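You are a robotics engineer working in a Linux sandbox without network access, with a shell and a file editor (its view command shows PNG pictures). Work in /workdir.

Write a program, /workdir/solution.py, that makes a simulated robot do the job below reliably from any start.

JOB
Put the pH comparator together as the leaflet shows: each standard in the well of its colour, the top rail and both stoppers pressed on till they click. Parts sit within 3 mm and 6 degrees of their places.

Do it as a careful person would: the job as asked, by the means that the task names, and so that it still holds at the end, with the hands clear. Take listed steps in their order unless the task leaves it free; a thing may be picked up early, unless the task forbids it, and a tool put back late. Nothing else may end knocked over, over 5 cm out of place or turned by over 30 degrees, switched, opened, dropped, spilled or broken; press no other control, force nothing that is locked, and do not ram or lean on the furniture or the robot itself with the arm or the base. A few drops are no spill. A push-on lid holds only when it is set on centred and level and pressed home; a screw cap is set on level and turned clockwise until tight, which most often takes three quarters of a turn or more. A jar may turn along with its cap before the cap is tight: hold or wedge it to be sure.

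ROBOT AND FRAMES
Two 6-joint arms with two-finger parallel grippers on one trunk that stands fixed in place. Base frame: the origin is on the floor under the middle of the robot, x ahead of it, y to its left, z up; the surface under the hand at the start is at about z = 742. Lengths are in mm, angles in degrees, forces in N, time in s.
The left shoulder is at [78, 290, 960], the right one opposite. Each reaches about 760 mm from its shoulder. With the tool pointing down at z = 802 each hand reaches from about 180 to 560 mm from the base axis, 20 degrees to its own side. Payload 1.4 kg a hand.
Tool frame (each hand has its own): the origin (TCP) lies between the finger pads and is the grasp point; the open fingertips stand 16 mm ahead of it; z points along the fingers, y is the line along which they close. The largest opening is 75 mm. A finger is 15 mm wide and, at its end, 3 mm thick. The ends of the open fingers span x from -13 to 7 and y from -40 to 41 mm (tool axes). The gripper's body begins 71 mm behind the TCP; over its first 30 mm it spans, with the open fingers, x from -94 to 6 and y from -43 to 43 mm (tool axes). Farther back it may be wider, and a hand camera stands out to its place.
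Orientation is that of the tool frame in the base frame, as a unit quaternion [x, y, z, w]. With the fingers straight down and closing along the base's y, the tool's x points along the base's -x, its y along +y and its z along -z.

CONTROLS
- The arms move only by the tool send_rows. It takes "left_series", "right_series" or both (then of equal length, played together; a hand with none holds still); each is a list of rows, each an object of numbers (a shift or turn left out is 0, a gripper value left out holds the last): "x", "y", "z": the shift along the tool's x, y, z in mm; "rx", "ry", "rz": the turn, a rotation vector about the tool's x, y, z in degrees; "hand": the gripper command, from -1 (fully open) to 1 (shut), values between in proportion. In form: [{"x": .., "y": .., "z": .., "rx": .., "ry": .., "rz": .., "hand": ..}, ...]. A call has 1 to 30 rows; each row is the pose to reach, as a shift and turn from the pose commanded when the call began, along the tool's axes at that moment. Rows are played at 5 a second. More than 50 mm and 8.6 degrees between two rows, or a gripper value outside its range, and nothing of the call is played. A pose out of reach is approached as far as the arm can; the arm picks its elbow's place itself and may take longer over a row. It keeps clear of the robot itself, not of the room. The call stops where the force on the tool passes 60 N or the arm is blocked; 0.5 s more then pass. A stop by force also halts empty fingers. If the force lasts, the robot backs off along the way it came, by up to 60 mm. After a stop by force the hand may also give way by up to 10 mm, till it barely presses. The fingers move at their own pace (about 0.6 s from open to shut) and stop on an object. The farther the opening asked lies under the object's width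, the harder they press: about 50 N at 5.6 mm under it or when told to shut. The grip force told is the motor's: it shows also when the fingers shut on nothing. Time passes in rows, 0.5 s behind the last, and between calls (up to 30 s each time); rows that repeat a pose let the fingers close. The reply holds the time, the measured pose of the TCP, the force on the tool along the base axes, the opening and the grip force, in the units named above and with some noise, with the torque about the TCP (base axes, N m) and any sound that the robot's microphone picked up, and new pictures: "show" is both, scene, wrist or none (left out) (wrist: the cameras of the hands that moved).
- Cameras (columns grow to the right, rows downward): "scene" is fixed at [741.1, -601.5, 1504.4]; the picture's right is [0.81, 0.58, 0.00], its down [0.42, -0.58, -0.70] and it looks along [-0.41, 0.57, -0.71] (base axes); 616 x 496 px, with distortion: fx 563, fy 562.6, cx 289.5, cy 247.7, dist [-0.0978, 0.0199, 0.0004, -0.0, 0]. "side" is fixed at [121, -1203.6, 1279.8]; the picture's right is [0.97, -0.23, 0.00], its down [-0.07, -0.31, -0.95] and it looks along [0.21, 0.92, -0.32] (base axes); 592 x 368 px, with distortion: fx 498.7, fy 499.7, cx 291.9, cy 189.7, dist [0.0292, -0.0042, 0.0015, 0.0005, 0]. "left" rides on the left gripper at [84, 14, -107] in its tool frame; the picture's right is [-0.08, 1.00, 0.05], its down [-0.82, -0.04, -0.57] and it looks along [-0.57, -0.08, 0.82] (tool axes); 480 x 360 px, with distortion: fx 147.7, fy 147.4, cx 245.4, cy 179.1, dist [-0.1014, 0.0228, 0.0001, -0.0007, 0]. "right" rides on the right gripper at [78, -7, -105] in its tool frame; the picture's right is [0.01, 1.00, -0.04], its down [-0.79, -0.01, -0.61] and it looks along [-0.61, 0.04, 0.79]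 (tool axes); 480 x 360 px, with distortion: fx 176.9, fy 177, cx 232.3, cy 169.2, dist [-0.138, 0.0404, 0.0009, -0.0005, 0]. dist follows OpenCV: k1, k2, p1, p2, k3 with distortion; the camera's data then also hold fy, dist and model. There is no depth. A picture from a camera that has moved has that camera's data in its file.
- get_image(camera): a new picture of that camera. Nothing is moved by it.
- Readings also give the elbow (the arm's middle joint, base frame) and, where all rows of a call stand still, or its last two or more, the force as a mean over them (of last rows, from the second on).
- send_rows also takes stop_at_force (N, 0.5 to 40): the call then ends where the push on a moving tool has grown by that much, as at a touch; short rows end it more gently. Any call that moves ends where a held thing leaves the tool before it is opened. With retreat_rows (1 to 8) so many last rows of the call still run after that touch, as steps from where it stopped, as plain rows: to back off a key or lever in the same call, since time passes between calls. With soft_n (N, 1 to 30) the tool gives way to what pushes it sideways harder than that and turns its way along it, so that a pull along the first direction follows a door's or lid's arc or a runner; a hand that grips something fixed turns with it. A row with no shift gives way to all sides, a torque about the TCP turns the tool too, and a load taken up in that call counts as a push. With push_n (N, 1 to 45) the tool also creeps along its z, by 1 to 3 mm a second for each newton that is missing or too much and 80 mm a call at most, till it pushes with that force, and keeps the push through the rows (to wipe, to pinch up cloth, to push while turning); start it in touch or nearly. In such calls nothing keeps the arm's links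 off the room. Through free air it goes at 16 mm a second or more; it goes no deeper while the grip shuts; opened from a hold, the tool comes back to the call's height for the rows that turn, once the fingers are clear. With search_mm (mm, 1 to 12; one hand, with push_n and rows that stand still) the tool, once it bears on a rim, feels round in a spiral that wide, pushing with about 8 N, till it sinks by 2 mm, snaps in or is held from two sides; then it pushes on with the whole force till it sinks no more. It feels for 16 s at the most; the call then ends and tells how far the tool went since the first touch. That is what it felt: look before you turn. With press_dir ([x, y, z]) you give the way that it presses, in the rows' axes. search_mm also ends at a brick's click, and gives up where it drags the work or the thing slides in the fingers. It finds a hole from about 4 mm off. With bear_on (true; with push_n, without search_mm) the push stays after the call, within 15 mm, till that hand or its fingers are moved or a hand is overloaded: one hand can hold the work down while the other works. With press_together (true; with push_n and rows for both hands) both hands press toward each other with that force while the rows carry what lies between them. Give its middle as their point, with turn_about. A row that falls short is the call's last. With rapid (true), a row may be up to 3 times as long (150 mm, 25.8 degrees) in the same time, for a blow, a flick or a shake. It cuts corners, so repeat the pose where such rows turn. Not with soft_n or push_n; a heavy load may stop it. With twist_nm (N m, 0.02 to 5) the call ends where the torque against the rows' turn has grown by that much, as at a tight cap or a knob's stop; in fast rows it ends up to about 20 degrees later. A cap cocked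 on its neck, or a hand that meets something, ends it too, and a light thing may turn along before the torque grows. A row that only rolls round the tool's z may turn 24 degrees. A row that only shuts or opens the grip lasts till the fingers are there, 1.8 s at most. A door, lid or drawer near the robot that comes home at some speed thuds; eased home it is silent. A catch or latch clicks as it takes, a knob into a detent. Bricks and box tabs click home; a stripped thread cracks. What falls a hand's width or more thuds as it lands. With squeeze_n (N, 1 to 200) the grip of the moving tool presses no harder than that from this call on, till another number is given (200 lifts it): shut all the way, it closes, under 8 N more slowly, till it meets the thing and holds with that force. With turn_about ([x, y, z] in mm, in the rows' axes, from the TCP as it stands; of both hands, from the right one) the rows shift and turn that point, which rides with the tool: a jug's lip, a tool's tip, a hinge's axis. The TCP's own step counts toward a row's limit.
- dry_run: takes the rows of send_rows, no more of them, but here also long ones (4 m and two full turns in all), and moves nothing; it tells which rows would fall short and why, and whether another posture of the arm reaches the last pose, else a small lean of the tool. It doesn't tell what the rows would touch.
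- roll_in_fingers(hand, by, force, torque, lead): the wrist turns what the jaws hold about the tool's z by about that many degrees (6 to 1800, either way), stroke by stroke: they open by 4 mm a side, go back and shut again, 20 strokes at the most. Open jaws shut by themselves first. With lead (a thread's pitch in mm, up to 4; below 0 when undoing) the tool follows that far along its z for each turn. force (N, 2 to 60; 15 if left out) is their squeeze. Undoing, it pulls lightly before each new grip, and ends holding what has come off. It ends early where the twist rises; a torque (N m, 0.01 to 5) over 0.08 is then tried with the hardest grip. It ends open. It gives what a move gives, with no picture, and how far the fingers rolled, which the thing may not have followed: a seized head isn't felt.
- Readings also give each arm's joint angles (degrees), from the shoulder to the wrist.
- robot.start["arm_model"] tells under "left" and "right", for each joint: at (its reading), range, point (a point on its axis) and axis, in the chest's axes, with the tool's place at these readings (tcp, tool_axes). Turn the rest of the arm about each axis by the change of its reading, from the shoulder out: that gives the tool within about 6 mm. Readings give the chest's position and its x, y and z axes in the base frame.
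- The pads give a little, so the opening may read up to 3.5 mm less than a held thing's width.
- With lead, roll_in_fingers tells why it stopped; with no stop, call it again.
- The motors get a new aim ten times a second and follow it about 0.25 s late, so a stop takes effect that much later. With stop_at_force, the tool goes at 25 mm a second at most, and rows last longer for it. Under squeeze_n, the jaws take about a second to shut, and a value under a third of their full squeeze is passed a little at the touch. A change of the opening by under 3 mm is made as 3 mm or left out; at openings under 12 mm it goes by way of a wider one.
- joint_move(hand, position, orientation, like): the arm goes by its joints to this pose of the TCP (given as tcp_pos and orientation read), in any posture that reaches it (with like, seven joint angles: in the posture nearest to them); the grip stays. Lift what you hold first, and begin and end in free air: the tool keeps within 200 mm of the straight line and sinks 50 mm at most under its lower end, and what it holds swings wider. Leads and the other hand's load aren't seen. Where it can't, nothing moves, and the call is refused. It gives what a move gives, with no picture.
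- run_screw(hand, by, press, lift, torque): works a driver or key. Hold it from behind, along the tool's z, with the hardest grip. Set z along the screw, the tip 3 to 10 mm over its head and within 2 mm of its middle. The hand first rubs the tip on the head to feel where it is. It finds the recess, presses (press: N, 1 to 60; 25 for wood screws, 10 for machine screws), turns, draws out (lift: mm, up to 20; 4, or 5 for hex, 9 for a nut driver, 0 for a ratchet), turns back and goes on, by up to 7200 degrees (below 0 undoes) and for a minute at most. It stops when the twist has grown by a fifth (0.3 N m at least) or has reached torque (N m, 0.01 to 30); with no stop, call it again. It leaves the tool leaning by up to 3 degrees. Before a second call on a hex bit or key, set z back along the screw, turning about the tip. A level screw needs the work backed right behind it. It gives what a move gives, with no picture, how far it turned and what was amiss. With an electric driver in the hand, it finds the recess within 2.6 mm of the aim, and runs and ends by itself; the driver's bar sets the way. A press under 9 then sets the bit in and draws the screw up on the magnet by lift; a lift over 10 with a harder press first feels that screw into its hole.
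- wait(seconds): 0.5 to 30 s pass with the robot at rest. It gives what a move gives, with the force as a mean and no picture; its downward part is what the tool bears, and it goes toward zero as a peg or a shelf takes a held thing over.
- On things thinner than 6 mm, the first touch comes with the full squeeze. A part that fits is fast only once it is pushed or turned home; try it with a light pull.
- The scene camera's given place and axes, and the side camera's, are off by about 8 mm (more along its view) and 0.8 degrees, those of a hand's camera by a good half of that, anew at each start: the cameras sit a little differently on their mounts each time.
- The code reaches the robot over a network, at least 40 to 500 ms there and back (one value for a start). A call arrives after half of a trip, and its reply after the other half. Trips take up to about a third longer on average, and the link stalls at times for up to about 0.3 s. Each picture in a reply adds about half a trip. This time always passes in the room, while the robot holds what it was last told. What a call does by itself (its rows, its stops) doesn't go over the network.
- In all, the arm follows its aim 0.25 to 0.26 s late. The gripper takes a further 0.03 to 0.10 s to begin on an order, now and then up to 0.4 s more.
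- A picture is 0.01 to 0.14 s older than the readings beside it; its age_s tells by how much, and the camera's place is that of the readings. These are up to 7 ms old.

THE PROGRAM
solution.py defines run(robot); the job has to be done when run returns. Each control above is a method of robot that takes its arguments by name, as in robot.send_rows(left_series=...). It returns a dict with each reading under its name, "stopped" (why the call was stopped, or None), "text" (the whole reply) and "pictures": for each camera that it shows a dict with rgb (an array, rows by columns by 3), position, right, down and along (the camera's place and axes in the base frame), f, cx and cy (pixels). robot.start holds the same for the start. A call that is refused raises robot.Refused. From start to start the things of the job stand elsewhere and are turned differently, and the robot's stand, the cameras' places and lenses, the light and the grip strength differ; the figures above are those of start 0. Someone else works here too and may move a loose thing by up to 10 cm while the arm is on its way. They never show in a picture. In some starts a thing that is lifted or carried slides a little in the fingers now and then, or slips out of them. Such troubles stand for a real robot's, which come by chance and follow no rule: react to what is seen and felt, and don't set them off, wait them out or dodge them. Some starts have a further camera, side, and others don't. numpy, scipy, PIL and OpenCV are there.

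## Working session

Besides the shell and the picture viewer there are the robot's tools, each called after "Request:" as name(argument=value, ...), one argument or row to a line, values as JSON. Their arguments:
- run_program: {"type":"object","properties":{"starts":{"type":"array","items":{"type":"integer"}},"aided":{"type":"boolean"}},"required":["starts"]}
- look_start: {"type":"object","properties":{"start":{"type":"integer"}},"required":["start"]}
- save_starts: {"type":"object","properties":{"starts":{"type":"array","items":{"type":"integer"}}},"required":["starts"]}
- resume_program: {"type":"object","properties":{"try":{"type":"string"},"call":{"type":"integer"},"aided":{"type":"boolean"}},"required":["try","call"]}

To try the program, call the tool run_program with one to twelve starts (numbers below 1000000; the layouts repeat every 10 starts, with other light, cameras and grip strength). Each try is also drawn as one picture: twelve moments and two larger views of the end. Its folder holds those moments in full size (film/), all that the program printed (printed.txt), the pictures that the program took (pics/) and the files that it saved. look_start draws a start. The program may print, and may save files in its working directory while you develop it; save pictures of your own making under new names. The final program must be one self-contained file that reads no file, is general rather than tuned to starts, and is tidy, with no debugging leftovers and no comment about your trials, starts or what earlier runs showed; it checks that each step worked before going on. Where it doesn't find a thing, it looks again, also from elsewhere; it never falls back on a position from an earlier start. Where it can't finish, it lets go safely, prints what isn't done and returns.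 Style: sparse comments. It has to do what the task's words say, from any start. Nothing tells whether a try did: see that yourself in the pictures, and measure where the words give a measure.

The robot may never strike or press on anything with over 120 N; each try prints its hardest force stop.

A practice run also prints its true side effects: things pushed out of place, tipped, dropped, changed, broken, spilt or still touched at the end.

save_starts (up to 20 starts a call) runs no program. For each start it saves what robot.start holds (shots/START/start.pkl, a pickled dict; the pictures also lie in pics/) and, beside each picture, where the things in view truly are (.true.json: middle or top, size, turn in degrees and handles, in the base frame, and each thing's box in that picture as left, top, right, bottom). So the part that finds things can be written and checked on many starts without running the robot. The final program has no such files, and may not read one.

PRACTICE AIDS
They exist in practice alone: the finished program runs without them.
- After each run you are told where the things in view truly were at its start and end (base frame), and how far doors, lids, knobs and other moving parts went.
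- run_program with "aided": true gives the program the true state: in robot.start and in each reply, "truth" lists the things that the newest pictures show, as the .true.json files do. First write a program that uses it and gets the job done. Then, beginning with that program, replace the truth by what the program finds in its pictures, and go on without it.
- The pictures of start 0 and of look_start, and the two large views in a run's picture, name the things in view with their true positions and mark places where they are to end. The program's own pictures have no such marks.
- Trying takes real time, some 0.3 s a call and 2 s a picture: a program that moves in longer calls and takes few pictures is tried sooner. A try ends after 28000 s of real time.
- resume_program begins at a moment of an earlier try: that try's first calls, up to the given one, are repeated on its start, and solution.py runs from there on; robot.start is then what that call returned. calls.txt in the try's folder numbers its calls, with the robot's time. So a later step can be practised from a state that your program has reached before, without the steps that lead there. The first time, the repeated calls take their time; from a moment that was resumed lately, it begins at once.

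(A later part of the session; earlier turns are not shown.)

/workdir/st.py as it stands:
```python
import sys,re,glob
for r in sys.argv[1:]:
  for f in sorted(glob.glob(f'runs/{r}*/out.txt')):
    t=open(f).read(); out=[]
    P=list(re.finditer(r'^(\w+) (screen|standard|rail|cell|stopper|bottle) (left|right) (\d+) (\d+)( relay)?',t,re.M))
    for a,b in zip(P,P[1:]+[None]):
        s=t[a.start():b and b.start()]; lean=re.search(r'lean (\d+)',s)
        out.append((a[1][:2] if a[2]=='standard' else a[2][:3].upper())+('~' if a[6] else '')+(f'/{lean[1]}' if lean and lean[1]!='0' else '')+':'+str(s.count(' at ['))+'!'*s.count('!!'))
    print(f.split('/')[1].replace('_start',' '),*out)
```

```bash
cd /workdir && cp -r src dev/src_ctx7b && sh b.sh x_full && wc -l src/*.py solution.py && cat b.sh o.sh an.sh
```

```text
   196 src/a_geom.py
    43 src/b_kit.py
   199 src/c_vis.py
   225 src/c_wfind.py
   370 src/d_arm.py
   207 src/e_plan.py
   555 src/f_job.py
    29 src/x_exp.py
     1 src/x_full.py
    18 src/x_noise.py
     9 src/x_res.py
    55 src/z_dev.py
  1851 solution.py
  3758 total
cd /workdir; cat src/[a-w]_*.py src/${1:-x_exp}.py src/z_dev.py > solution.py; python3 -m py_compile solution.py
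cat /workdir/runs/$1/out.txt | tr -s ' ' | sed 's/\[ /[/g; s/ \]/]/g; s/\. / /g; s/\.\]/]/g; s/-0 /0 /g' | grep -v '^ *$' | cut -c1-330
python3 st.py $1
for d in runs/$1*; do echo "== ${d#runs/} snaps $(grep -c 'heard: snap' $d/out.txt)"; sh o.sh ${d#runs/} | grep -oE '(!!|[a-z]+ [a-z]+: (it|the|no)|[a-z]+ hand:|found|heard: [^s]|regrip|Stopped|Not in|Trace).*' | cut -c1-90 | uniq -c | head -${2:-12} | tr -s ' ' | tr '\n' '|'; echo; done
```

Request:
run_program(
  starts=[44,41,42,45,49,54],
)

```text
start 44: the program ran to its end; ended at 1394 s after 545 calls; force stops 0; side effects: none; picture: runs/036_start44/film.png
truly, at the start (base frame, mm): green standard middle [379.0, 253.0, 768.0], turned 15.0 degrees; purple standard middle [419.0, 327.0, 768.0], turned -93.0 degrees; orange standard middle [323.0, 240.0, 768.0], turned 67.0 degrees; blue standard middle [364.0, 313.0, 768.0], turned 87.0 degrees; red standard middle [251.0, 262.0, 768.0], turned 76.0 degrees; teal standard middle [268.0, 226.0, 768.0], turned 75.0 degrees; yellow standard middle [309.0, 300.0, 768.0], turned 163.0 degrees; opal screen middle [403.0, -250.0, 767.0], turned 100.0 degrees; comparator cell middle [369.0, -128.0, 763.0], turned 130.0 degrees; comparator cell middle [531.0, -214.0, 763.0], turned 61.0 degrees; indicator bottle middle [591.0, -258.0, 766.0], turned -95.0 degrees; top rail middle [308.0, 72.0, 751.0], turned -68.0 degrees; cell stopper middle [408.0, -385.0, 740.0], turned -42.0 degrees; cell stopper middle [308.0, -151.0, 740.0], turned -133.0 degrees; brown work board middle [442.0, 19.0, 743.0], turned -76.0 degrees; comparator block middle [466.0, 25.0, 772.0], turned -76.0 degrees
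truly, at the end (base frame, mm): green standard middle [482.0, 29.0, 775.0], turned 45.0 degrees; purple standard middle [504.0, -60.0, 775.0], turned -93.0 degrees; orange standard middle [467.0, 87.0, 775.0], turned 137.0 degrees; blue standard middle [497.0, -30.0, 775.0], turned 77.0 degrees; red standard middle [460.0, 117.0, 775.0], turned 175.0 degrees; teal standard middle [490.0, 0.0, 775.0], turned 4.0 degrees; yellow standard middle [475.0, 58.0, 775.0], turned 118.0 degrees; opal screen middle [497.0, 32.0, 774.0], turned 104.0 degrees; comparator cell middle [439.0, 33.0, 770.0], turned 109.0 degrees; comparator cell middle [423.0, 92.0, 770.0], turned 99.0 degrees; indicator bottle middle [459.0, -47.0, 773.0], turned -63.0 degrees; top rail middle [482.0, 29.0, 808.0], turned -76.0 degrees; cell stopper middle [423.0, 92.0, 797.0], turned 47.0 degrees; cell stopper middle [439.0, 33.0, 797.0], turned -74.0 degrees
DONE cpu 226 pics 118

start 41: the program ran to its end; ended at 1603 s after 601 calls; force stops 0; side effects: none; picture: runs/036_start41/film.png
truly, at the start (base frame, mm): green standard middle [527.0, 326.0, 770.0], turned -56.0 degrees; purple standard middle [563.0, 368.0, 770.0], turned 59.0 degrees; orange standard middle [464.0, 378.0, 770.0], turned 34.0 degrees; blue standard middle [519.0, 386.0, 770.0], turned -36.0 degrees; red standard middle [416.0, 311.0, 770.0], turned -153.0 degrees; teal standard middle [383.0, 365.0, 770.0], turned 88.0 degrees; yellow standard middle [472.0, 318.0, 770.0], turned -47.0 degrees; opal screen middle [482.0, -166.0, 769.0], turned 98.0 degrees; comparator cell middle [452.0, -141.0, 765.0], turned 152.0 degrees; comparator cell middle [546.0, -194.0, 765.0], turned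 168.0 degrees; indicator bottle middle [604.0, -293.0, 761.0], turned 162.0 degrees; top rail middle [419.0, 170.0, 751.0], turned 108.0 degrees; cell stopper middle [674.0, -158.0, 750.0], turned -10.0 degrees; cell stopper middle [544.0, -299.0, 743.0], turned -167.0 degrees
truly, at the end (base frame, mm): green standard middle [611.0, 85.0, 777.0], turned -48.0 degrees; purple standard middle [625.0, -3.0, 777.0], turned 69.0 degrees; orange standard middle [602.0, 144.0, 777.0], turned 31.0 degrees; blue standard middle [621.0, 26.0, 777.0], turned -35.0 degrees; red standard middle [598.0, 174.0, 777.0], turned -139.0 degrees; teal standard middle [616.0, 56.0, 777.0], turned 46.0 degrees; yellow standard middle [607.0, 115.0, 777.0], turned -34.0 degrees; opal screen middle [626.0, 87.0, 776.0], turned 99.0 degrees; comparator cell middle [561.0, 152.0, 773.0], turned 175.0 degrees; comparator cell middle [570.0, 93.0, 773.0], turned -159.0 degrees; indicator bottle middle [583.0, 13.0, 775.0], turned -166.0 degrees; top rail middle [611.0, 85.0, 809.0], turned 99.0 degrees; cell stopper middle [570.0, 93.0, 799.0], turned 23.0 degrees; cell stopper middle [561.0, 152.0, 799.0], turned -124.0 degrees
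DONE cpu 108 pics 114

start 42: the program ran to its end; ended at 1230 s after 516 calls; force stops 0; side effects: none; picture: runs/036_start42/film.png
truly, at the start (base frame, mm): green standard middle [553.0, 108.0, 766.0], turned 160.0 degrees; purple standard middle [452.0, 87.0, 766.0], turned 24.0 degrees; orange standard middle [503.0, 59.0, 766.0], turned -43.0 degrees; blue standard middle [510.0, 146.0, 766.0], turned -131.0 degrees; red standard middle [566.0, 144.0, 766.0], turned 142.0 degrees; teal standard middle [464.0, 126.0, 766.0], turned 79.0 degrees; yellow standard middle [608.0, 164.0, 766.0], turned -37.0 degrees; opal screen middle [436.0, -397.0, 766.0], turned 88.0 degrees; comparator cell middle [464.0, -494.0, 762.0], turned 161.0 degrees; comparator cell middle [416.0, -218.0, 762.0], turned -73.0 degrees; indicator bottle middle [550.0, -542.0, 757.0], turned 23.0 degrees; top rail middle [453.0, -158.0, 751.0], turned 88.0 degrees; cell stopper middle [537.0, -327.0, 747.0], turned -16.0 degrees; cell stopper middle [486.0, -244.0, 747.0], turned 77.0 degrees; brown work board middle [561.0, -155.0, 742.0], turned -92.0 degrees; comparator block middle [585.0, -156.0, 771.0], turned -92.0 degrees
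truly, at the end (base frame, mm): green standard middle [601.0, -156.0, 774.0], turned 119.0 degrees; purple standard middle [596.0, -245.0, 774.0], turned -37.0 degrees; blue standard middle [598.0, -215.0, 774.0], turned 178.0 degrees; red standard middle [605.0, -66.0, 774.0], turned 111.0 degrees; teal standard middle [599.0, -185.0, 774.0], turned 28.0 degrees; yellow standard middle [602.0, -126.0, 774.0], turned -107.0 degrees; opal screen middle [616.0, -157.0, 773.0], turned -93.0 degrees; comparator cell middle [565.0, -79.0, 769.0], turned -150.0 degrees; comparator cell middle [562.0, -139.0, 769.0], turned -74.0 degrees; indicator bottle middle [558.0, -221.0, 772.0], turned 52.0 degrees; top rail middle [601.0, -156.0, 806.0], turned 87.0 degrees; cell stopper middle [562.0, -139.0, 796.0], turned 94.0 degrees; cell stopper middle [565.0, -79.0, 796.0], turned 117.0 degrees
DONE cpu 129 pics 110

start 45: the program ran to its end; ended at 1247 s after 512 calls; force stops 0; side effects: none; picture: runs/036_start45/film.png
truly, at the start (base frame, mm): green standard middle [335.0, 217.0, 783.0], turned 12.0 degrees; purple standard middle [400.0, 162.0, 783.0], turned -66.0 degrees; orange standard middle [457.0, 169.0, 783.0], turned -68.0 degrees; blue standard middle [463.0, 211.0, 783.0], turned -41.0 degrees; red standard middle [401.0, 203.0, 783.0], turned -50.0 degrees; teal standard middle [342.0, 155.0, 783.0], turned -113.0 degrees; yellow standard middle [507.0, 238.0, 783.0], turned 179.0 degrees; opal screen middle [404.0, -339.0, 782.0], turned 97.0 degrees; comparator cell middle [352.0, -188.0, 778.0], turned -4.0 degrees; comparator cell middle [509.0, -337.0, 778.0], turned 38.0 degrees; indicator bottle middle [513.0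, -471.0, 773.0], turned -177.0 degrees; top rail middle [398.0, -69.0, 766.0], turned 97.0 degrees; cell stopper middle [430.0, -306.0, 762.0], turned -54.0 degrees; cell stopper middle [536.0, -245.0, 762.0], turned 114.0 degrees; brown work board middle [492.0, -74.0, 758.0], turned -83.0 degrees; comparator block middle [517.0, -71.0, 787.0], turned -83.0 degrees
truly, at the end (base frame, mm): green standard middle [535.0, -69.0, 790.0], turned -49.0 degrees; purple standard middle [546.0, -161.0, 790.0], turned -117.0 degrees; orange standard middle [527.0, -8.0, 790.0], turned -48.0 degrees; blue standard middle [542.0, -130.0, 790.0], turned -93.0 degrees; red standard middle [523.0, 23.0, 790.0], turned -12.0 degrees; teal standard middle [539.0, -99.0, 790.0], turned -162.0 degrees; yellow standard middle [531.0, -39.0, 790.0], turned 178.0 degrees; opal screen middle [550.0, -68.0, 789.0], turned -83.0 degrees; comparator cell middle [485.0, 2.0, 785.0], turned -4.0 degrees; comparator cell middle [491.0, -59.0, 785.0], turned 71.0 degrees; indicator bottle middle [501.0, -143.0, 788.0], turned -147.0 degrees; top rail middle [534.0, -69.0, 823.0], turned -83.0 degrees; cell stopper middle [491.0, -59.0, 812.0], turned -24.0 degrees; cell stopper middle [485.0, 2.0, 812.0], turned -136.0 degrees
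DONE cpu 120 pics 103

start 49: the program ran to its end; ended at 1206 s after 460 calls; force stops 0; side effects: none; picture: runs/036_start49/film.png
truly, at the start (base frame, mm): green standard middle [478.0, 34.0, 772.0], turned -117.0 degrees; purple standard middle [596.0, 16.0, 772.0], turned -5.0 degrees; orange standard middle [537.0, 25.0, 772.0], turned -94.0 degrees; blue standard middle [463.0, 88.0, 772.0], turned 154.0 degrees; red standard middle [603.0, 107.0, 772.0], turned 154.0 degrees; teal standard middle [665.0, 70.0, 772.0], turned -161.0 degrees; yellow standard middle [547.0, 89.0, 772.0], turned 173.0 degrees; opal screen middle [397.0, -474.0, 771.0], turned 81.0 degrees; comparator cell middle [465.0, -402.0, 767.0], turned -130.0 degrees; comparator cell middle [384.0, -369.0, 767.0], turned -36.0 degrees; indicator bottle middle [458.0, -519.0, 770.0], turned -126.0 degrees; top rail middle [447.0, -191.0, 755.0], turned 76.0 degrees; cell stopper middle [392.0, -250.0, 751.0], turned -67.0 degrees; cell stopper middle [438.0, -483.0, 751.0], turned -135.0 degrees; brown work board middle [561.0, -236.0, 746.0], turned -99.0 degrees; comparator block middle [586.0, -240.0, 777.0], turned -99.0 degrees
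truly, at the end (base frame, mm): green standard middle [478.0, 34.0, 772.0], turned -117.0 degrees; purple standard middle [588.0, -338.0, 780.0], turned -45.0 degrees; orange standard middle [537.0, 25.0, 772.0], turned -94.0 degrees; blue standard middle [593.0, -306.0, 780.0], turned 104.0 degrees; red standard middle [604.0, 107.0, 772.0], turned 154.0 degrees; teal standard middle [552.0, -215.0, 778.0], turned 171.0 degrees; yellow standard middle [547.0, 89.0, 772.0], turned 173.0 degrees; opal screen middle [618.0, -246.0, 779.0], turned -99.0 degrees; comparator cell middle [465.0, -402.0, 767.0], turned -130.0 degrees; comparator cell middle [384.0, -369.0, 767.0], turned -36.0 degrees; indicator bottle middle [458.0, -519.0, 770.0], turned -126.0 degrees; top rail middle [447.0, -191.0, 755.0], turned 76.0 degrees; cell stopper middle [392.0, -250.0, 751.0], turned -67.0 degrees; cell stopper middle [438.0, -483.0, 751.0], turned -135.0 degrees
teal standard green standard cpu 190 pics 129

start 54: the program ran to its end; ended at 1543 s after 568 calls; force stops 0; side effects: none; picture: runs/036_start54/film.png
truly, at the start (base frame, mm): green standard middle [379.0, 253.0, 768.0], turned 15.0 degrees; purple standard middle [419.0, 327.0, 768.0], turned -93.0 degrees; orange standard middle [323.0, 240.0, 768.0], turned 67.0 degrees; blue standard middle [364.0, 313.0, 768.0], turned 87.0 degrees; red standard middle [251.0, 262.0, 768.0], turned 76.0 degrees; teal standard middle [268.0, 226.0, 768.0], turned 75.0 degrees; yellow standard middle [309.0, 300.0, 768.0], turned 163.0 degrees; opal screen middle [403.0, -250.0, 767.0], turned 100.0 degrees; comparator cell middle [369.0, -128.0, 763.0], turned 130.0 degrees; comparator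 cell middle [531.0, -214.0, 763.0], turned 61.0 degrees; indicator bottle middle [591.0, -258.0, 766.0], turned -95.0 degrees; top rail middle [308.0, 72.0, 751.0], turned -68.0 degrees; cell stopper middle [408.0, -385.0, 740.0], turned -42.0 degrees; cell stopper middle [308.0, -151.0, 740.0], turned -133.0 degrees; brown work board middle [442.0, 19.0, 743.0], turned -76.0 degrees; comparator block middle [466.0, 25.0, 772.0], turned -76.0 degrees
truly, at the end (base frame, mm): green standard middle [484.0, 28.0, 775.0], turned 46.0 degrees; purple standard middle [506.0, -61.0, 775.0], turned -93.0 degrees; orange standard middle [469.0, 87.0, 775.0], turned 137.0 degrees; blue standard middle [498.0, -31.0, 775.0], turned 77.0 degrees; red standard middle [462.0, 117.0, 775.0], turned 155.0 degrees; teal standard middle [491.0, -1.0, 775.0], turned 5.0 degrees; yellow standard middle [476.0, 58.0, 775.0], turned 123.0 degrees; opal screen middle [499.0, 31.0, 774.0], turned 104.0 degrees; comparator cell middle [441.0, 33.0, 770.0], turned 129.0 degrees; comparator cell middle [426.0, 92.0, 770.0], turned 91.0 degrees; indicator bottle middle [461.0, -48.0, 773.0], turned -69.0 degrees; top rail middle [484.0, 28.0, 808.0], turned -76.0 degrees; cell stopper middle [426.0, 92.0, 797.0], turned 47.0 degrees; cell stopper middle [441.0, 33.0, 797.0], turned -53.0 degrees
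DONE cpu 236 pics 120
```

```bash
cd /workdir && cat src/a_geom.py src/b_kit.py src/c_vis.py
```

```text
"""Assemble the pH comparator with two soft arms guided by their hand cameras.

All planning is done in the kit's frame: the origin lies on the board under the green well, x points
from the wells to the screen's slot, y toward the red well, z up. The wells are 30 units apart, so a
unit is about a millimetre; each arm measures the true scale along with its own errors.
"""
import itertools

import cv2
import numpy as np
from numpy.linalg import inv, norm
from scipy.linalg import block_diag
from scipy.optimize import linear_sum_assignment
from scipy.spatial.transform import Rotation

DOWN = np.diag([-1.0, 1.0, -1.0])
UP = np.array([0.0, 0.0, 1.0])


class Trouble(Exception):
    """The job can't go on."""


class Setback(Trouble):
    """A step did not work out, but may do so when tried anew."""


# ---------------------------------------------------------------- geometry

def pose(p=(0, 0, 0), R=np.eye(3)):
    p, R = np.asarray(p, float), np.asarray(R, float)
    T = np.zeros(np.broadcast_shapes(p.shape[:-1], R.shape[:-2]) + (4, 4))
    T[..., :3, :3], T[..., :3, 3], T[..., 3, 3] = R, p, 1
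    return T


def apply(T, X):
    return np.asarray(X, float) @ np.swapaxes(T[..., :3, :3], -1, -2) + (T[:3, 3] if T.ndim == 2 else T[..., None, :3, 3])


def turn(vector):
    return cv2.Rodrigues(np.radians(np.asarray(vector, float)))[0]


def about(axis, angle):
    a = np.radians(angle)
    R = np.zeros(np.shape(a) + (3, 3))
    i, j = (axis + 1) % 3, (axis + 2) % 3
    R[..., axis, axis] = 1
    R[..., i, i] = R[..., j, j] = np.cos(a)
    R[..., j, i] = np.sin(a)
    R[..., i, j] = -R[..., j, i]
    return R


def aim(yaw, pitch=0.0, roll=0.0):
    """Tool orientation with the fingers down, swung by pitch toward the heading yaw."""
    return about(2, yaw) @ about(1, -np.asarray(pitch)) @ about(0, roll) @ DOWN


def nudged(T, v):
    return pose(T[:3, 3] + v[:3], turn(v[3:]) @ T[:3, :3])


def shifted(T, d):
    return pose(T[..., :3, 3] + d, T[..., :3, :3])


def offset(A, B):
    """The shift and turn that take pose B to pose A."""
    return np.r_[A[:3, 3] - B[:3, 3], Rotation.from_matrix(A[:3, :3] @ B[:3, :3].T).as_rotvec(degrees=True)]


def heading(v):
    return np.degrees(np.arctan2(v[..., 1], v[..., 0]))


def tilt(T):
    return np.degrees(np.arccos(np.clip(T[..., 2, 2], -1, 1)))


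def wrap(a, period=360):
    return (a + period / 2) % period - period / 2


def grid(*axes):
    return np.array(list(itertools.product(*axes)), float).T


def jacobian(f, x, h=1e-3):
    r = f(x)
    return r, np.array([(f(x + h * e) - r) / h for e in np.eye(len(x))]).T


def circle(centre, r, n):
    """Edge samples: each row holds a point and the edge's direction there."""
    a = (np.arange(n) + 0.5) * 2 * np.pi / n
    return np.c_[centre + r * np.c_[np.cos(a), np.sin(a), 0 * a], -np.sin(a), np.cos(a), 0 * a]


def line(a, b, spacing):
    a, d = np.array(a, float), np.subtract(b, a)
    n = max(1, int(round(norm(d) / spacing)))
    return np.c_[a + (np.arange(n)[:, None] + 0.5) / n * d, np.tile(d / norm(d), (n, 1))]


def rectangle(x0, x1, y0, y1, z, spacing):
    c = [(x0, y0, z), (x1, y0, z), (x1, y1, z), (x0, y1, z)]
    return np.concatenate([line(c[i - 1], c[i], spacing) for i in range(4)])


class Box:
    def __init__(self, x0, x1, y0, y1, z0, z1):
        self.lo, self.hi = np.array([x0, y0, z0], float), np.array([x1, y1, z1], float)

    def distance(self, X):
        d = np.maximum(self.lo - X, X - self.hi)
        return norm(np.maximum(d, 0), axis=-1) + np.minimum(d.max(-1), 0)

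    def hides(self, eye, X, grow):
        d = eye - X + 1e-9
        a, b = (self.lo - grow - X) / d, (self.hi + grow - X) / d
        return np.maximum(np.minimum(a, b).max(-1), 0) < np.minimum(np.maximum(a, b).min(-1), 1)

    def edges(self, eye, spacing):
        (x0, y0, z0), (x1, y1, z1) = self.lo, self.hi
        return np.concatenate([rectangle(x0, x1, y0, y1, z, spacing) for z in (z0, z1)]
                              + [line((x, y, z0), (x, y, z1), spacing) for x in (x0, x1) for y in (y0, y1)])


class Cylinder:
    def __init__(self, r, z0, z1, y=0.0):
        self.r, self.z0, self.z1, self.c = r, z0, z1, np.array([0.0, y])
        self.lo, self.hi = np.array([-r, y - r, z0]), np.array([r, y + r, z1])

    def distance(self, X):
        a = norm(X[..., :2] - self.c, axis=-1) - self.r
        b = np.maximum(self.z0 - X[..., 2], X[..., 2] - self.z1)
        return np.hypot(np.maximum(a, 0), np.maximum(b, 0)) + np.minimum(np.maximum(a, b), 0)

    def hides(self, eye, X, grow):
        d = eye - X + 1e-9
        a, b = (self.z0 - grow - X[..., 2]) / d[..., 2], (self.z1 + grow - X[..., 2]) / d[..., 2]
        lo, hi = np.maximum(np.minimum(a, b), 0), np.minimum(np.maximum(a, b), 1)
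        e, d = X[..., :2] - self.c, d[..., :2]
        t = np.clip(-(e * d).sum(-1) / (d * d).sum(-1), lo, hi)
        return (lo < hi) & (norm(e + t[..., None] * d, axis=-1) < self.r + grow)

    def edges(self, eye, spacing):
        out = [circle((*self.c, z), self.r, max(8, int(6.3 * self.r / spacing))) for z in (self.z0, self.z1)]
        d = eye[:2] - self.c
        for side in (-1, 1):
            a = np.arctan2(d[1], d[0]) + side * np.arccos(min(1, self.r / (norm(d) + 1e-9)))
            e = self.c + self.r * np.array([np.cos(a), np.sin(a)])
            out.append(line((*e, self.z0), (*e, self.z1), spacing))
        return np.concatenate(out)


class Thing:
    """A rigid body of boxes and cylinders; T is its pose, or None while it is not found."""

    def __init__(self, name, solids, marks=(), spacing=2.5, T=None):
        self.name, self.kind = name, name.split()[-1]
        self.solids, self.marks, self.spacing, self.T = solids, list(marks), spacing, T
        self.radius, self.length, self.height = np.max([s.hi for s in solids], axis=0)
        self.round = self.radius == self.length
        self.feet = np.outer((-1, 1), (0, self.length - self.radius, 0))
        self.corners = grid((-self.radius, self.radius), (-self.length, self.length), (0, self.height)).T

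    @property
    def middle(self):
        return apply(self.T, UP * self.height / 2)

    def half_width(self, direction):
        """Half of what it measures between pads that close along a direction of its own frame."""
        return self.radius if abs(direction[2]) < 0.5 else (self.height - self.solids[0].lo[2]) / 2

    def at(self, T):
        return Thing(self.name, self.solids, self.marks, self.spacing, T)

    def distance(self, X):
        X = apply(inv(self.T), X)
        return np.min([s.distance(X) for s in self.solids], axis=0)

    def hides(self, eye, X, grow):
        back = inv(self.T)
        eye, X = apply(back, eye), apply(back, X)
        return np.any([s.hides(eye, X, grow) for s in self.solids], axis=0)

    def edges(self, eye):
        """The edge samples, in the body's own frame, that it doesn't hide from eye."""
        eye = apply(inv(self.T), eye)
        E = np.concatenate([s.edges(eye, self.spacing) for s in self.solids] + self.marks)
        return E[~np.any([s.hides(eye, E[:, :3], -0.25) for s in self.solids], axis=0)]


# ---------------------------------------------------------------- the kit

HUES = {"purple": 279, "blue": 227, "teal": 180, "green": 117, "yellow": 49, "orange": 20, "red": 358}
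RINGS = np.array([(0, 30 * i, 26.0) for i in range(-3, 4)])
TABLE_Z = -7.7
BOARD = Box(-194.1, 113.1, -354.3, 354.3, TABLE_Z, 0)
# The racks, cell holder, rail rests and screen clips that are part of the board.
RACKS = Thing(
    "work board",
    [Box(-171.1, 25.1, 284.8, 313.2, 0, 14.4), Box(-171.1, -30.8, 224.1, 252.5, 0, 14.4),
     Box(-98.7, -0.3, -217.7, -184.5, 0, 12.7)]
    + [Box(-156.9, -119.9, y - 5.6, y + 5.6, 0, 11.4) for y in (98.2, -60.9)]
    + [Box(-165.5, -148.1, y - 7.2, y + 7.2, 0, 16) for y in (-179.7, -310.4)],
    [circle((56.1 * k - 157.2, y, 14.4), 7.4, 10) for y, n in ((299, 4), (238.3, 3)) for k in range(n)]
    + [circle((x, -201.1, 12.7), 9.7, 12) for x in (-82.3, -16.8)] + [rectangle(-194.1, 113.1, -354.3, 354.3, 0, 14)],
    spacing=7, T=pose())
BLOCK = Thing(
    "comparator block",
    [Box(-58.8, -17.6, -126.1, 126.1, 0, 20), Box(-17.6, 27.1, -126.1, 126.1, 0, 25.5),
     Cylinder(8.1, 25.5, 66.4, -116.1), Cylinder(8.1, 25.5, 66.4, 116.1)],
    [circle(c, r, n) for c in RINGS for r, n in ((7.0, 12), (11.1, 16))]
    + [circle((-40.3, y, 20), r, 16) for y, r in ((-67.4, 13.4), (14.9, 9.6), (74.8, 9.6))]
    + [circle((0, y, 66.4), 4.1, 8) for y in (-116.1, 116.1)]
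    + [rectangle(13.2, 17.7, -101.9, 101.9, 25.5, 10), line((-10.6, -105, 26), (-10.6, 105, 26), 10)],
    spacing=7, T=pose())
OVER_Z, SAFE_Z = 74, 95
SHAPES = {
    "screen": ([Box(-1.85, 1.85, -100.5, 100.5, 0, 56.1)], [], 5),
    "standard": ([Cylinder(6.85, 1, 44.5), Cylinder(6.95, 44.5, 57.2)], [], 2.5),
    "rail": ([Box(-9.15, 9.15, -125, 125, 8.7, 20.2), Cylinder(3.7, 0, 8.7, -116.1), Cylinder(3.7, 0, 8.7, 116.1)], [], 4),
    "cell": ([Cylinder(9.2, 0, 48.3)], [], 2.5),
    "stopper": ([Cylinder(7.3, 0, 7.2), Cylinder(10.15, 7.2, 18.5)], [], 2.5),
    "bottle": ([Cylinder(12.8, 0, 36.6), Cylinder(7.25, 41.8, 54.1)], [], 2.5),
}
# Heights at which a part may come to rest on the parts that were put in before it.
PERCHES = {"rail": (56, 64), "stopper": (49.5, 55.8)}

# The finger's outline, station by station: z, x from, x to, thickness (tool frame, mm).
FINGER = np.array([[16, -2, 6, 2.5], [5, -10, 6, 4.5], [-6, -18, 6, 7], [-35, -39, 7, 16],
                   [-53, -55, 7, 23], [-60, -90, 7, 24], [-71, -90, 7, 24]])
TIP = np.array([2.0, 0, 16])


# ---------------------------------------------------------------- pictures

class View:
    """A picture with its lens; T is the camera's pose."""

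    def __init__(self, picture):
        self.image = picture["rgb"].astype(np.float32)
        self.size = np.array(self.image.shape[1::-1])
        self.f = np.array([picture["f"], picture.get("fy", picture["f"])])
        self.c = np.array([picture["cx"], picture["cy"]])
        self.dist = np.array(picture.get("dist", np.zeros(5)))
        axes = np.c_[picture["right"], picture["down"], picture["along"]]
        self.T = pose(picture["position"], Rotation.from_matrix(axes).as_matrix())
        self.mask = np.zeros(self.image.shape[:2], np.uint8)
        r = np.linspace(0, 4, 400)
        bent = r * (1 + self.dist[0] * r ** 2 + self.dist[1] * r ** 4 + self.dist[4] * r ** 6)
        n = np.argmax((np.gradient(bent) <= 0) | (bent * self.f[0] > 0.55 * norm(self.size)) | (r == 4))
        self.radii = bent[:n], r[:n]

    @property
    def eye(self):
        return self.T[:3, 3]

    def lens(self, X):
        z = np.maximum(X[..., 2], 1e-3)
        x, y = X[..., 0] / z, X[..., 1] / z
        valid = x * x + y * y <= self.radii[1][-1] ** 2
        r = np.minimum(x * x + y * y, self.radii[1][-1] ** 2)
        k1, k2, p1, p2, k3 = self.dist
        g = 1 + r * (k1 + r * (k2 + r * k3))
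        return np.stack([x * g + valid * (2 * p1 * x * y + p2 * (r + 2 * x * x)),
                         y * g + valid * (p1 * (r + 2 * y * y) + 2 * p2 * x * y)], -1) * self.f + self.c

    def project(self, X, T=None):
        T = self.T if T is None else T
        return self.lens((X - T[:3, 3]) @ T[:3, :3])

    def on_plane(self, u, z):
        v = (np.asarray(u, float) - self.c) / self.f
        r = norm(v, axis=-1, keepdims=True) + 1e-9
        d = np.concatenate([v * np.interp(r, *self.radii) / r, np.ones_like(r)], -1) @ self.T[:3, :3].T
        return self.eye + d * (z - self.eye[2]) / d[..., 2:]

    def sample(self, u, image=None):
        image = self.image if image is None else image
        n = u.size // 2
        flat = np.zeros((n // 1000 + 1, 1000, 2), np.float32)
        flat.reshape(-1, 2)[:n] = np.clip(u.reshape(-1, 2), -9, 9999)
        out = cv2.remap(image, flat, None, cv2.INTER_LINEAR, borderMode=cv2.BORDER_REPLICATE)
        return out.reshape(-1, *image.shape[2:])[:n].reshape(u.shape[:-1] + image.shape[2:])

    def clear(self, u, margin=2):
        return ((u > margin) & (u < self.size - 1 - margin)).all(-1) & (self.sample(u, self.mask) == 0)

    def sees(self, X, things):
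        seen = self.clear(self.project(X))
        for thing in things:
            seen &= ~thing.hides(self.eye, X, 1.0 if thing.kind in SHAPES else -0.3)
        return seen

    def across(self, X, along):
        """The pixels of edge samples and the normals to the edges there."""
        u = self.project(X)
        t = self.project(X + 0.2 * along) - u
        return u, t[..., ::-1] * [1, -1] / (norm(t, axis=-1, keepdims=True) + 1e-9)

    def contrast(self, u, n):
        """How clearly, from 0 to 1, an edge with normal n passes through pixel u."""
        g = norm(self.sample(u + n) - self.sample(u - n), axis=-1)
        return self.clear(u) * g / (g + 30)

    def match(self, X, along, reach):
        """Seek edges across the projected samples: their pixels, normals and strengths from 0 to 1."""
        u, n = self.across(X, along)
        t = n[:, ::-1] * [-1, 1]
        k = np.arange(-reach - 1.5, reach + 1.51, 0.5)
        across = u[:, None] + k[:, None] * n[:, None]
        I = sum(self.sample(across + s * t[:, None]) for s in (-0.7, 0, 0.7)) / 3
        g = norm(I[:, 4:] + I[:, 3:-1] - I[:, 1:-3] - I[:, :-4], axis=2) / 5.2
        k = k[3:-3]
        peak = (g[:, 1:-1] >= g[:, :-2]) & (g[:, 1:-1] > g[:, 2:])
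        score = peak * np.sqrt(g[:, 1:-1]) * np.exp(-0.5 * (k / reach) ** 2)
        i, j = np.arange(len(X)), score.argmax(1)
        a, b, c = g[i, j], g[i, j + 1], g[i, j + 2]
        d = np.clip(k[j] + 0.25 * (a - c) / np.minimum(a - 2 * b + c, -1e-6), -reach, reach)
        return u + n * d[:, None], n, peak.any(1) * np.clip((b - 1.5) / 6, 0, 1)


class Matches:
    """The edges of one thing as found in one view."""

    def __init__(self, view, thing, others, reach):
        E = thing.edges(view.eye)
        E = E[view.sees(apply(thing.T, E[:, :3]), others)]
        self.view, self.X = view, E[:, :3]
        self.u, self.n, self.strength = view.match(apply(thing.T, self.X), E[:, 3:] @ thing.T[:3, :3].T, reach)
        self.weight = self.strength / (1 + (self.miss(thing.T) / (0.22 * reach)) ** 2)

    def miss(self, T, camera=None):
        return ((self.view.project(apply(T, self.X), camera) - self.u) * self.n).sum(1)

    def residual(self, T, camera=None):
        return self.miss(T, camera) * np.sqrt(self.weight) / 0.6


def seen_edges(view, thing, others):
    """A thing's edge samples that the view shows: points and directions."""
    E = thing.edges(view.eye)
    E = np.c_[apply(thing.T, E[:, :3]), E[:, 3:] @ thing.T[:3, :3].T]
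    return E[view.sees(E[:, :3], others)]


def best_shift(view, E):
    """Some of the edge samples and their pixels, after the one shift of them all that fits the picture best."""
    u, n = view.across(E[:, :3], E[:, 3:])
    shifts = grid(*[np.arange(-15, 16, 1.5)] * 2).T
    span = norm(view.project(E[:, :3] + E[:, 3:]) - u, axis=1)
    some = np.s_[::len(E) // 12 + 1]
    return E[some, :3], u[some] + shifts[(view.contrast(u + shifts[:, None], n) @ span).argmax()]


def locate_camera(view, spread, block, parts, thorough):
    """Fit view.T, whose covariance is spread, and the block's place on the board to their edges.

    Returns what the picture tells about the camera, as an information matrix and vector, or None.
    """
    T0, B0 = view.T, block.T

    def poses(v):
        return nudged(B0, np.r_[v[6:8], 0, 0, 0, v[8]]), nudged(T0, v[:6])

    def fit(reaches, loose, slid, points=(), pixels=()):
        prior, v = inv(block_diag(spread + loose, block.spread + np.diag([slid, slid, slid / 3]) ** 2)), np.zeros(9)

        def solve(residual):
            r, A = jacobian(lambda x: residual(*poses(x)).ravel(), v)
            return v - np.linalg.solve(A.T @ A + prior, A.T @ r + prior @ v), A.T @ A + prior

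        for _ in range(4 if len(points) else 0):
            v = solve(lambda B, T: view.project(apply(B @ inv(B0), points), T) - pixels)[0]
        for reach in reaches:
            B, view.T = poses(v)
            a, b = Matches(view, block.at(B), parts + [RACKS], reach), Matches(view, RACKS, parts + [block.at(B)], reach)
            v, info = solve(lambda B, T: np.r_[a.residual(B, T), b.residual(RACKS.T, T)])
        view.T = T0
        support = min((a.weight.sum() + b.weight.sum()) / (len(a.X) + len(b.X) + 20), (a.weight.sum() + 50) / (len(a.X) + 50))
        return support - 0.03 * (len(points) > 0), v, inv(info), spread + loose

    fits, wide = [fit((3, 2, 2), 0, 0)], (6, 5, 4, 3, 2, 2, 2)
    if thorough or fits[0][0] < 0.5:
        E = seen_edges(view, block, parts)
        both = np.r_[E, seen_edges(view, RACKS, parts + [block])]
        if len(both) > 40:
            fits.append(fit(wide, np.diag([1.5] * 3 + [0.7] * 3) ** 2, 0, *best_shift(view, both)))
        if len(E) > 100:
            fits.append(fit(wide, 0, 5, *best_shift(view, E)))
    if thorough or max(f[0] for f in fits) < 0.45:
        rings = find_rings(view, apply(B0, RINGS[3]), 170, range(-60, 61, 2))
        if rings:
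            fits.append(fit(wide, 0, 0 if thorough else 50, apply(B0, RINGS[list(rings)]), list(rings.values())))
    view.support, v, spreads, prior = max(fits, key=lambda f: f[0])
    if view.support < (0.4 if thorough else 0.34):
        view.support = 0
        return None
    (block.T, view.T), block.spread = poses(v), spreads[6:, 6:] + np.diag([0.1, 0.1, 0.03]) ** 2
    return inv(spreads[:6, :6]) - inv(prior), inv(spreads[:6, :6]) @ v[:6]


def hue_strength(rgb, hue):
    a, b = rgb[..., 0] - (rgb[..., 1] + rgb[..., 2]) / 2, 0.866 * (rgb[..., 1] - rgb[..., 2])
    c, s = float(np.cos(np.radians(hue))), float(np.sin(np.radians(hue)))
    return np.maximum(0, a * c + b * s - 1.3 * np.abs(b * c - a * s))


def find_rings(view, centre, half, yaws):
    """Seek the row of coloured wells on the level plane round centre: {ring's index: pixel}."""
    step, pad = 1.5, 90
    g = np.arange(-half, half, step)
    u = view.project(np.stack(np.broadcast_arrays(centre[0] + g[:, None], centre[1] + g, centre[2]), -1))
    top = view.sample(u) * view.clear(u)[..., None]
    r = np.hypot(*np.mgrid[-12:13, -12:13]) * step
    ring, rest = np.exp(-0.5 * ((r - 9.5) / 2.5) ** 2), 2.0 * (r < 4) + ((r > 14) & (r < 18))
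    maps = [cv2.filter2D(hue_strength(top, h), -1, ring / ring.sum() - rest / rest.sum()) for h in HUES.values()]
    soft = [np.pad(np.sqrt(np.maximum(cv2.dilate(m, np.ones((3, 3))), 0)), pad) for m in maps]
    best, n = -1, len(g)
    for yaw, pitch in itertools.product(np.radians(yaws), np.arange(26, 36)):
        steps = np.round(np.arange(-3, 4)[:, None] * pitch / step * [-np.sin(yaw), np.cos(yaw)]).astype(int)
        total = sum(m[pad + i:pad + i + n, pad + j:pad + j + n] for m, (i, j) in zip(soft, steps))
        if total.max() > best:
            best, cells = total.max(), np.unravel_index(total.argmax(), total.shape) + steps
    rings = {}
    for k, (i, j) in enumerate(cells):
        if 3 <= min(i, j) and max(i, j) < n - 3:
            near = maps[k][i - 3:i + 4, j - 3:j + 4]
            if near.max() > 4:
                rings[k] = u[i - 3:i + 4, j - 3:j + 4].reshape(-1, 2)[near.argmax()]
    return rings if len(rings) >= 5 else {}
```

```bash
cd /workdir && sh an.sh 036; sh o.sh 036_start49 | cut -c1-220 | head -120
```

```text
036 41 SCR/6:2 pu:6 bl:1 te:1 gr:1 ye:2 or:2 re:2 RAI/9:1 CEL:1 CEL:1 STO:1 STO:2 BOT:1
036 42 SCR/12:1 pu:1 bl:2 te:1 gr:1 ye~:1 ye:1 or:2 re:2 RAI/6:2 CEL:1 CEL:1 STO:1 STO:1 BOT:1
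036 44 SCR:1 pu:2 bl:1 te:2 gr:1 ye:1 or:1 re:1 RAI:0 RAI~/36:1 RAI:1 CEL:2 CEL:1 STO:1 STO:1 BOT:1
036 45 SCR/6:1 pu:1 bl:1 te:1 gr:1 ye:1 or:1 re:1 RAI:1 CEL:1 CEL:1 STO:3 STO:1 BOT:1
036 49 SCR/9:5 pu:1 bl:1 te~:2! te:0
036 54 SCR:1 pu:1 bl:2 te:1 gr:2 ye:1 or:1 re:1 RAI:0 RAI~/36:1 RAI:1 CEL:1 CEL:2 STO:3 STO:1 BOT:1
== 036_start41 snaps 3
 1 left hand: stopped in row 4 (left hand): the arm was blocked (hand on something outside); |
== 036_start42 snaps 3

== 036_start44 snaps 3
 1 top rail: it isn't where it was| 1 found [-165 81 10] 90 -176| 1 found [-138 18 13] 0 0|
== 036_start45 snaps 3

== 036_start49 snaps 0
 1 regrip [2 5.7 0.2 -1.3 0.7 0.7] | 1 regrip [1 1 1.1 -0.3 0.2 0.3] | 1 !! its place is no longer under it| 1 teal standard: it wasn't between the fingers| 1 Stopped: the teal standard is nowhere to be seen.| 1 Not in place: teal standard, green standard, yellow standard, orange standard, red standar|
== 036_start54 snaps 3
 1 top rail: it isn't where it was| 1 found [-164 81 10] 90 -176| 1 found [-136 16 13] 0 0|
opal screen right 21 14 1.4 check [-0.3 0 -0.2] 0.48 0.69 1.1 gap 3.2 off [-0.6 -0.2 0.8]
 lean 9 4.6 0.3 
 in hand [0.1 -0.1 -0.2 -0.3 0.2 0.4] 0.63 0.73 2.3 1.6 2.5 1.5 2.4 1.9 2.1 2.0 1.8 at [1.2 2.2 30.8 0.8 2.3 23.9] way 0 [0.4 3 29.3 0.6 3.1 22.4] regrip [2 5.7 0.2 -1.3 0.7 0.7] 
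 in hand [-0.1 0 -0.2 -0.4 0.2 0.4] 0.53 0.71 1.8 3.4 2.4 3.4 4.0 2.3 1.7 at [1.9 6.9 30.2 2.2 7.1 21.9] way 0 [0.2 2.1 19.8 0.2 2.1 15.7] pull [-0.5 7.1 19.5 0 7.2 15.9] pull [-0.6 7.3 19.9 0.3 7.3 14.8] 
 in hand [-0.1 -0.1 -0.2 -0.4 0.2 0.4] 0.55 0.71 2.2 1.8 1.1 at [0.8 3.6 28.3 0.8 3.7 19.9] way 0 [-0.2 0 19.7 -0.6 0.1 14.4] pull [-0.1 0.9 18.1 -0.2 0.9 14.9] pull [-0.1 3.7 18.5 -0.1 3.8 14] 
 in hand [-0.1 0 -0.2 -0.4 0.2 0.4] 0.54 0.72 2.5 1.6 1.6 3.2 1.4 at [2.4 2.9 28.5 3.1 3.1 21.2] way 0 [-1.8 3.6 21.8 0 3.8 14.2] pull [0.2 2.5 18 0.6 2.5 14.2] pull [-0.5 5.3 18.4 0.7 5.3 13] regrip [1 1 1.1 -0.3 0.2 0.
 in hand [-0.1 0 -0.2 -0.3 0.2 0.3] 0.5 0.72 1.2 2.4 2.5 1.7 1.8 1.6 at [1.8 0.5 26.1 1.6 0.6 18.7] way 0 [-1.1 0.9 21.9 0.5 1.1 14.2] pull [0.2 -5 12.5 0.5 -5 13] 
 released, block [0.1 -0.2 -0.2]
 lifts [-0.4 -0.6] 0.7 0.7
purple standard right 39 8 0.8 check [0 -0.1 0] 0.64 0.64 1.7 2.0 1.4 gap 14.0 off [0.1 -1.5 -0.6]
 lean 0 0.8 
 in hand [0 0 0 0.4 -0.1 -0.1] 0.66 0.7 1.0 2.2 1.3 1.4 0.8 at [-1.6 -0.4 20.9] then [0 -0.2 13.5] 18 [0.1 -0.3 1.7] then [0.6 0 -0.4] 18 [-2.2 1.1 5.5] 
 released, block [-0.1 -0.4 -0.3]
 lifts [0 -0] 0.54 0.71
blue standard right 27 4 1.5 check [0.1 -0.2 0] 0.56 0.67 1.9 1.1 gap 14.0 off [0.9 0.3 1.9]
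 lean 0 1.1 
 in hand [0 0.2 0 0 0 -0] 0.61 0.73 0.8 1.1 2.3 1.2 1.7 0.2 at [-0.9 0.2 21.3] then [-0.3 0.4 13.7] 18 [0.7 0.2 0.5] then [0.2 0.3 0.1] 18 [-0.1 0.7 3] 
 released, block [0 -0.2 -0.2]
 lifts [0 0] 0.56 0.75
teal standard left 50 23 relay 1.2 check [-0.8 -0.3 0] 0.51 0.56 3.0 0.7 gap 13.8 off [0.3 0.1 0.3]
 lean 0 11.9 2.7 11.1 5.8 4.5 2.0 
 in hand [0.1 0.1 0.6 0 -0.4 0] 0.53 0.62 7.2 at [2 -1.7 28.1] then [10.3 -7.3 25.5] 12 [-1.3 0.9 0.9] 
 in hand [0.2 -0.1 0.4 -0.1 -0.1 0.1] 0.26 0.6 !! its place is no longer under it
 lean 8 4.1 7.9 2.4 
 in hand [0.4 0.3 0.6 0.4 -0.1 -0.2] 0.32 0.61 4.4 2.0 5.1 1.2 6.1 1.8 6.4 2.7 2.0 at [-2.6 0.2 14.8] then [-2.9 0.2 7.5] 12 [-2 1.4 0.7] then [-2.2 -0.2 -0.2] 12 [0 -1.3 1.8] 
 released, block [-0.3 -0.5 -0.2]
teal standard right 21 4 0.6 check [1.3 0.4 0] 0.3 0.7 1.4 1.5 1.9 2.2 1.6 teal standard: it wasn't between the fingers
Stopped: the teal standard is nowhere to be seen.
Not in place: teal standard, green standard, yellow standard, orange standard, red standard, top rail, middle cell, outer cell, middle stopper, outer stopper, indicator bottle
```

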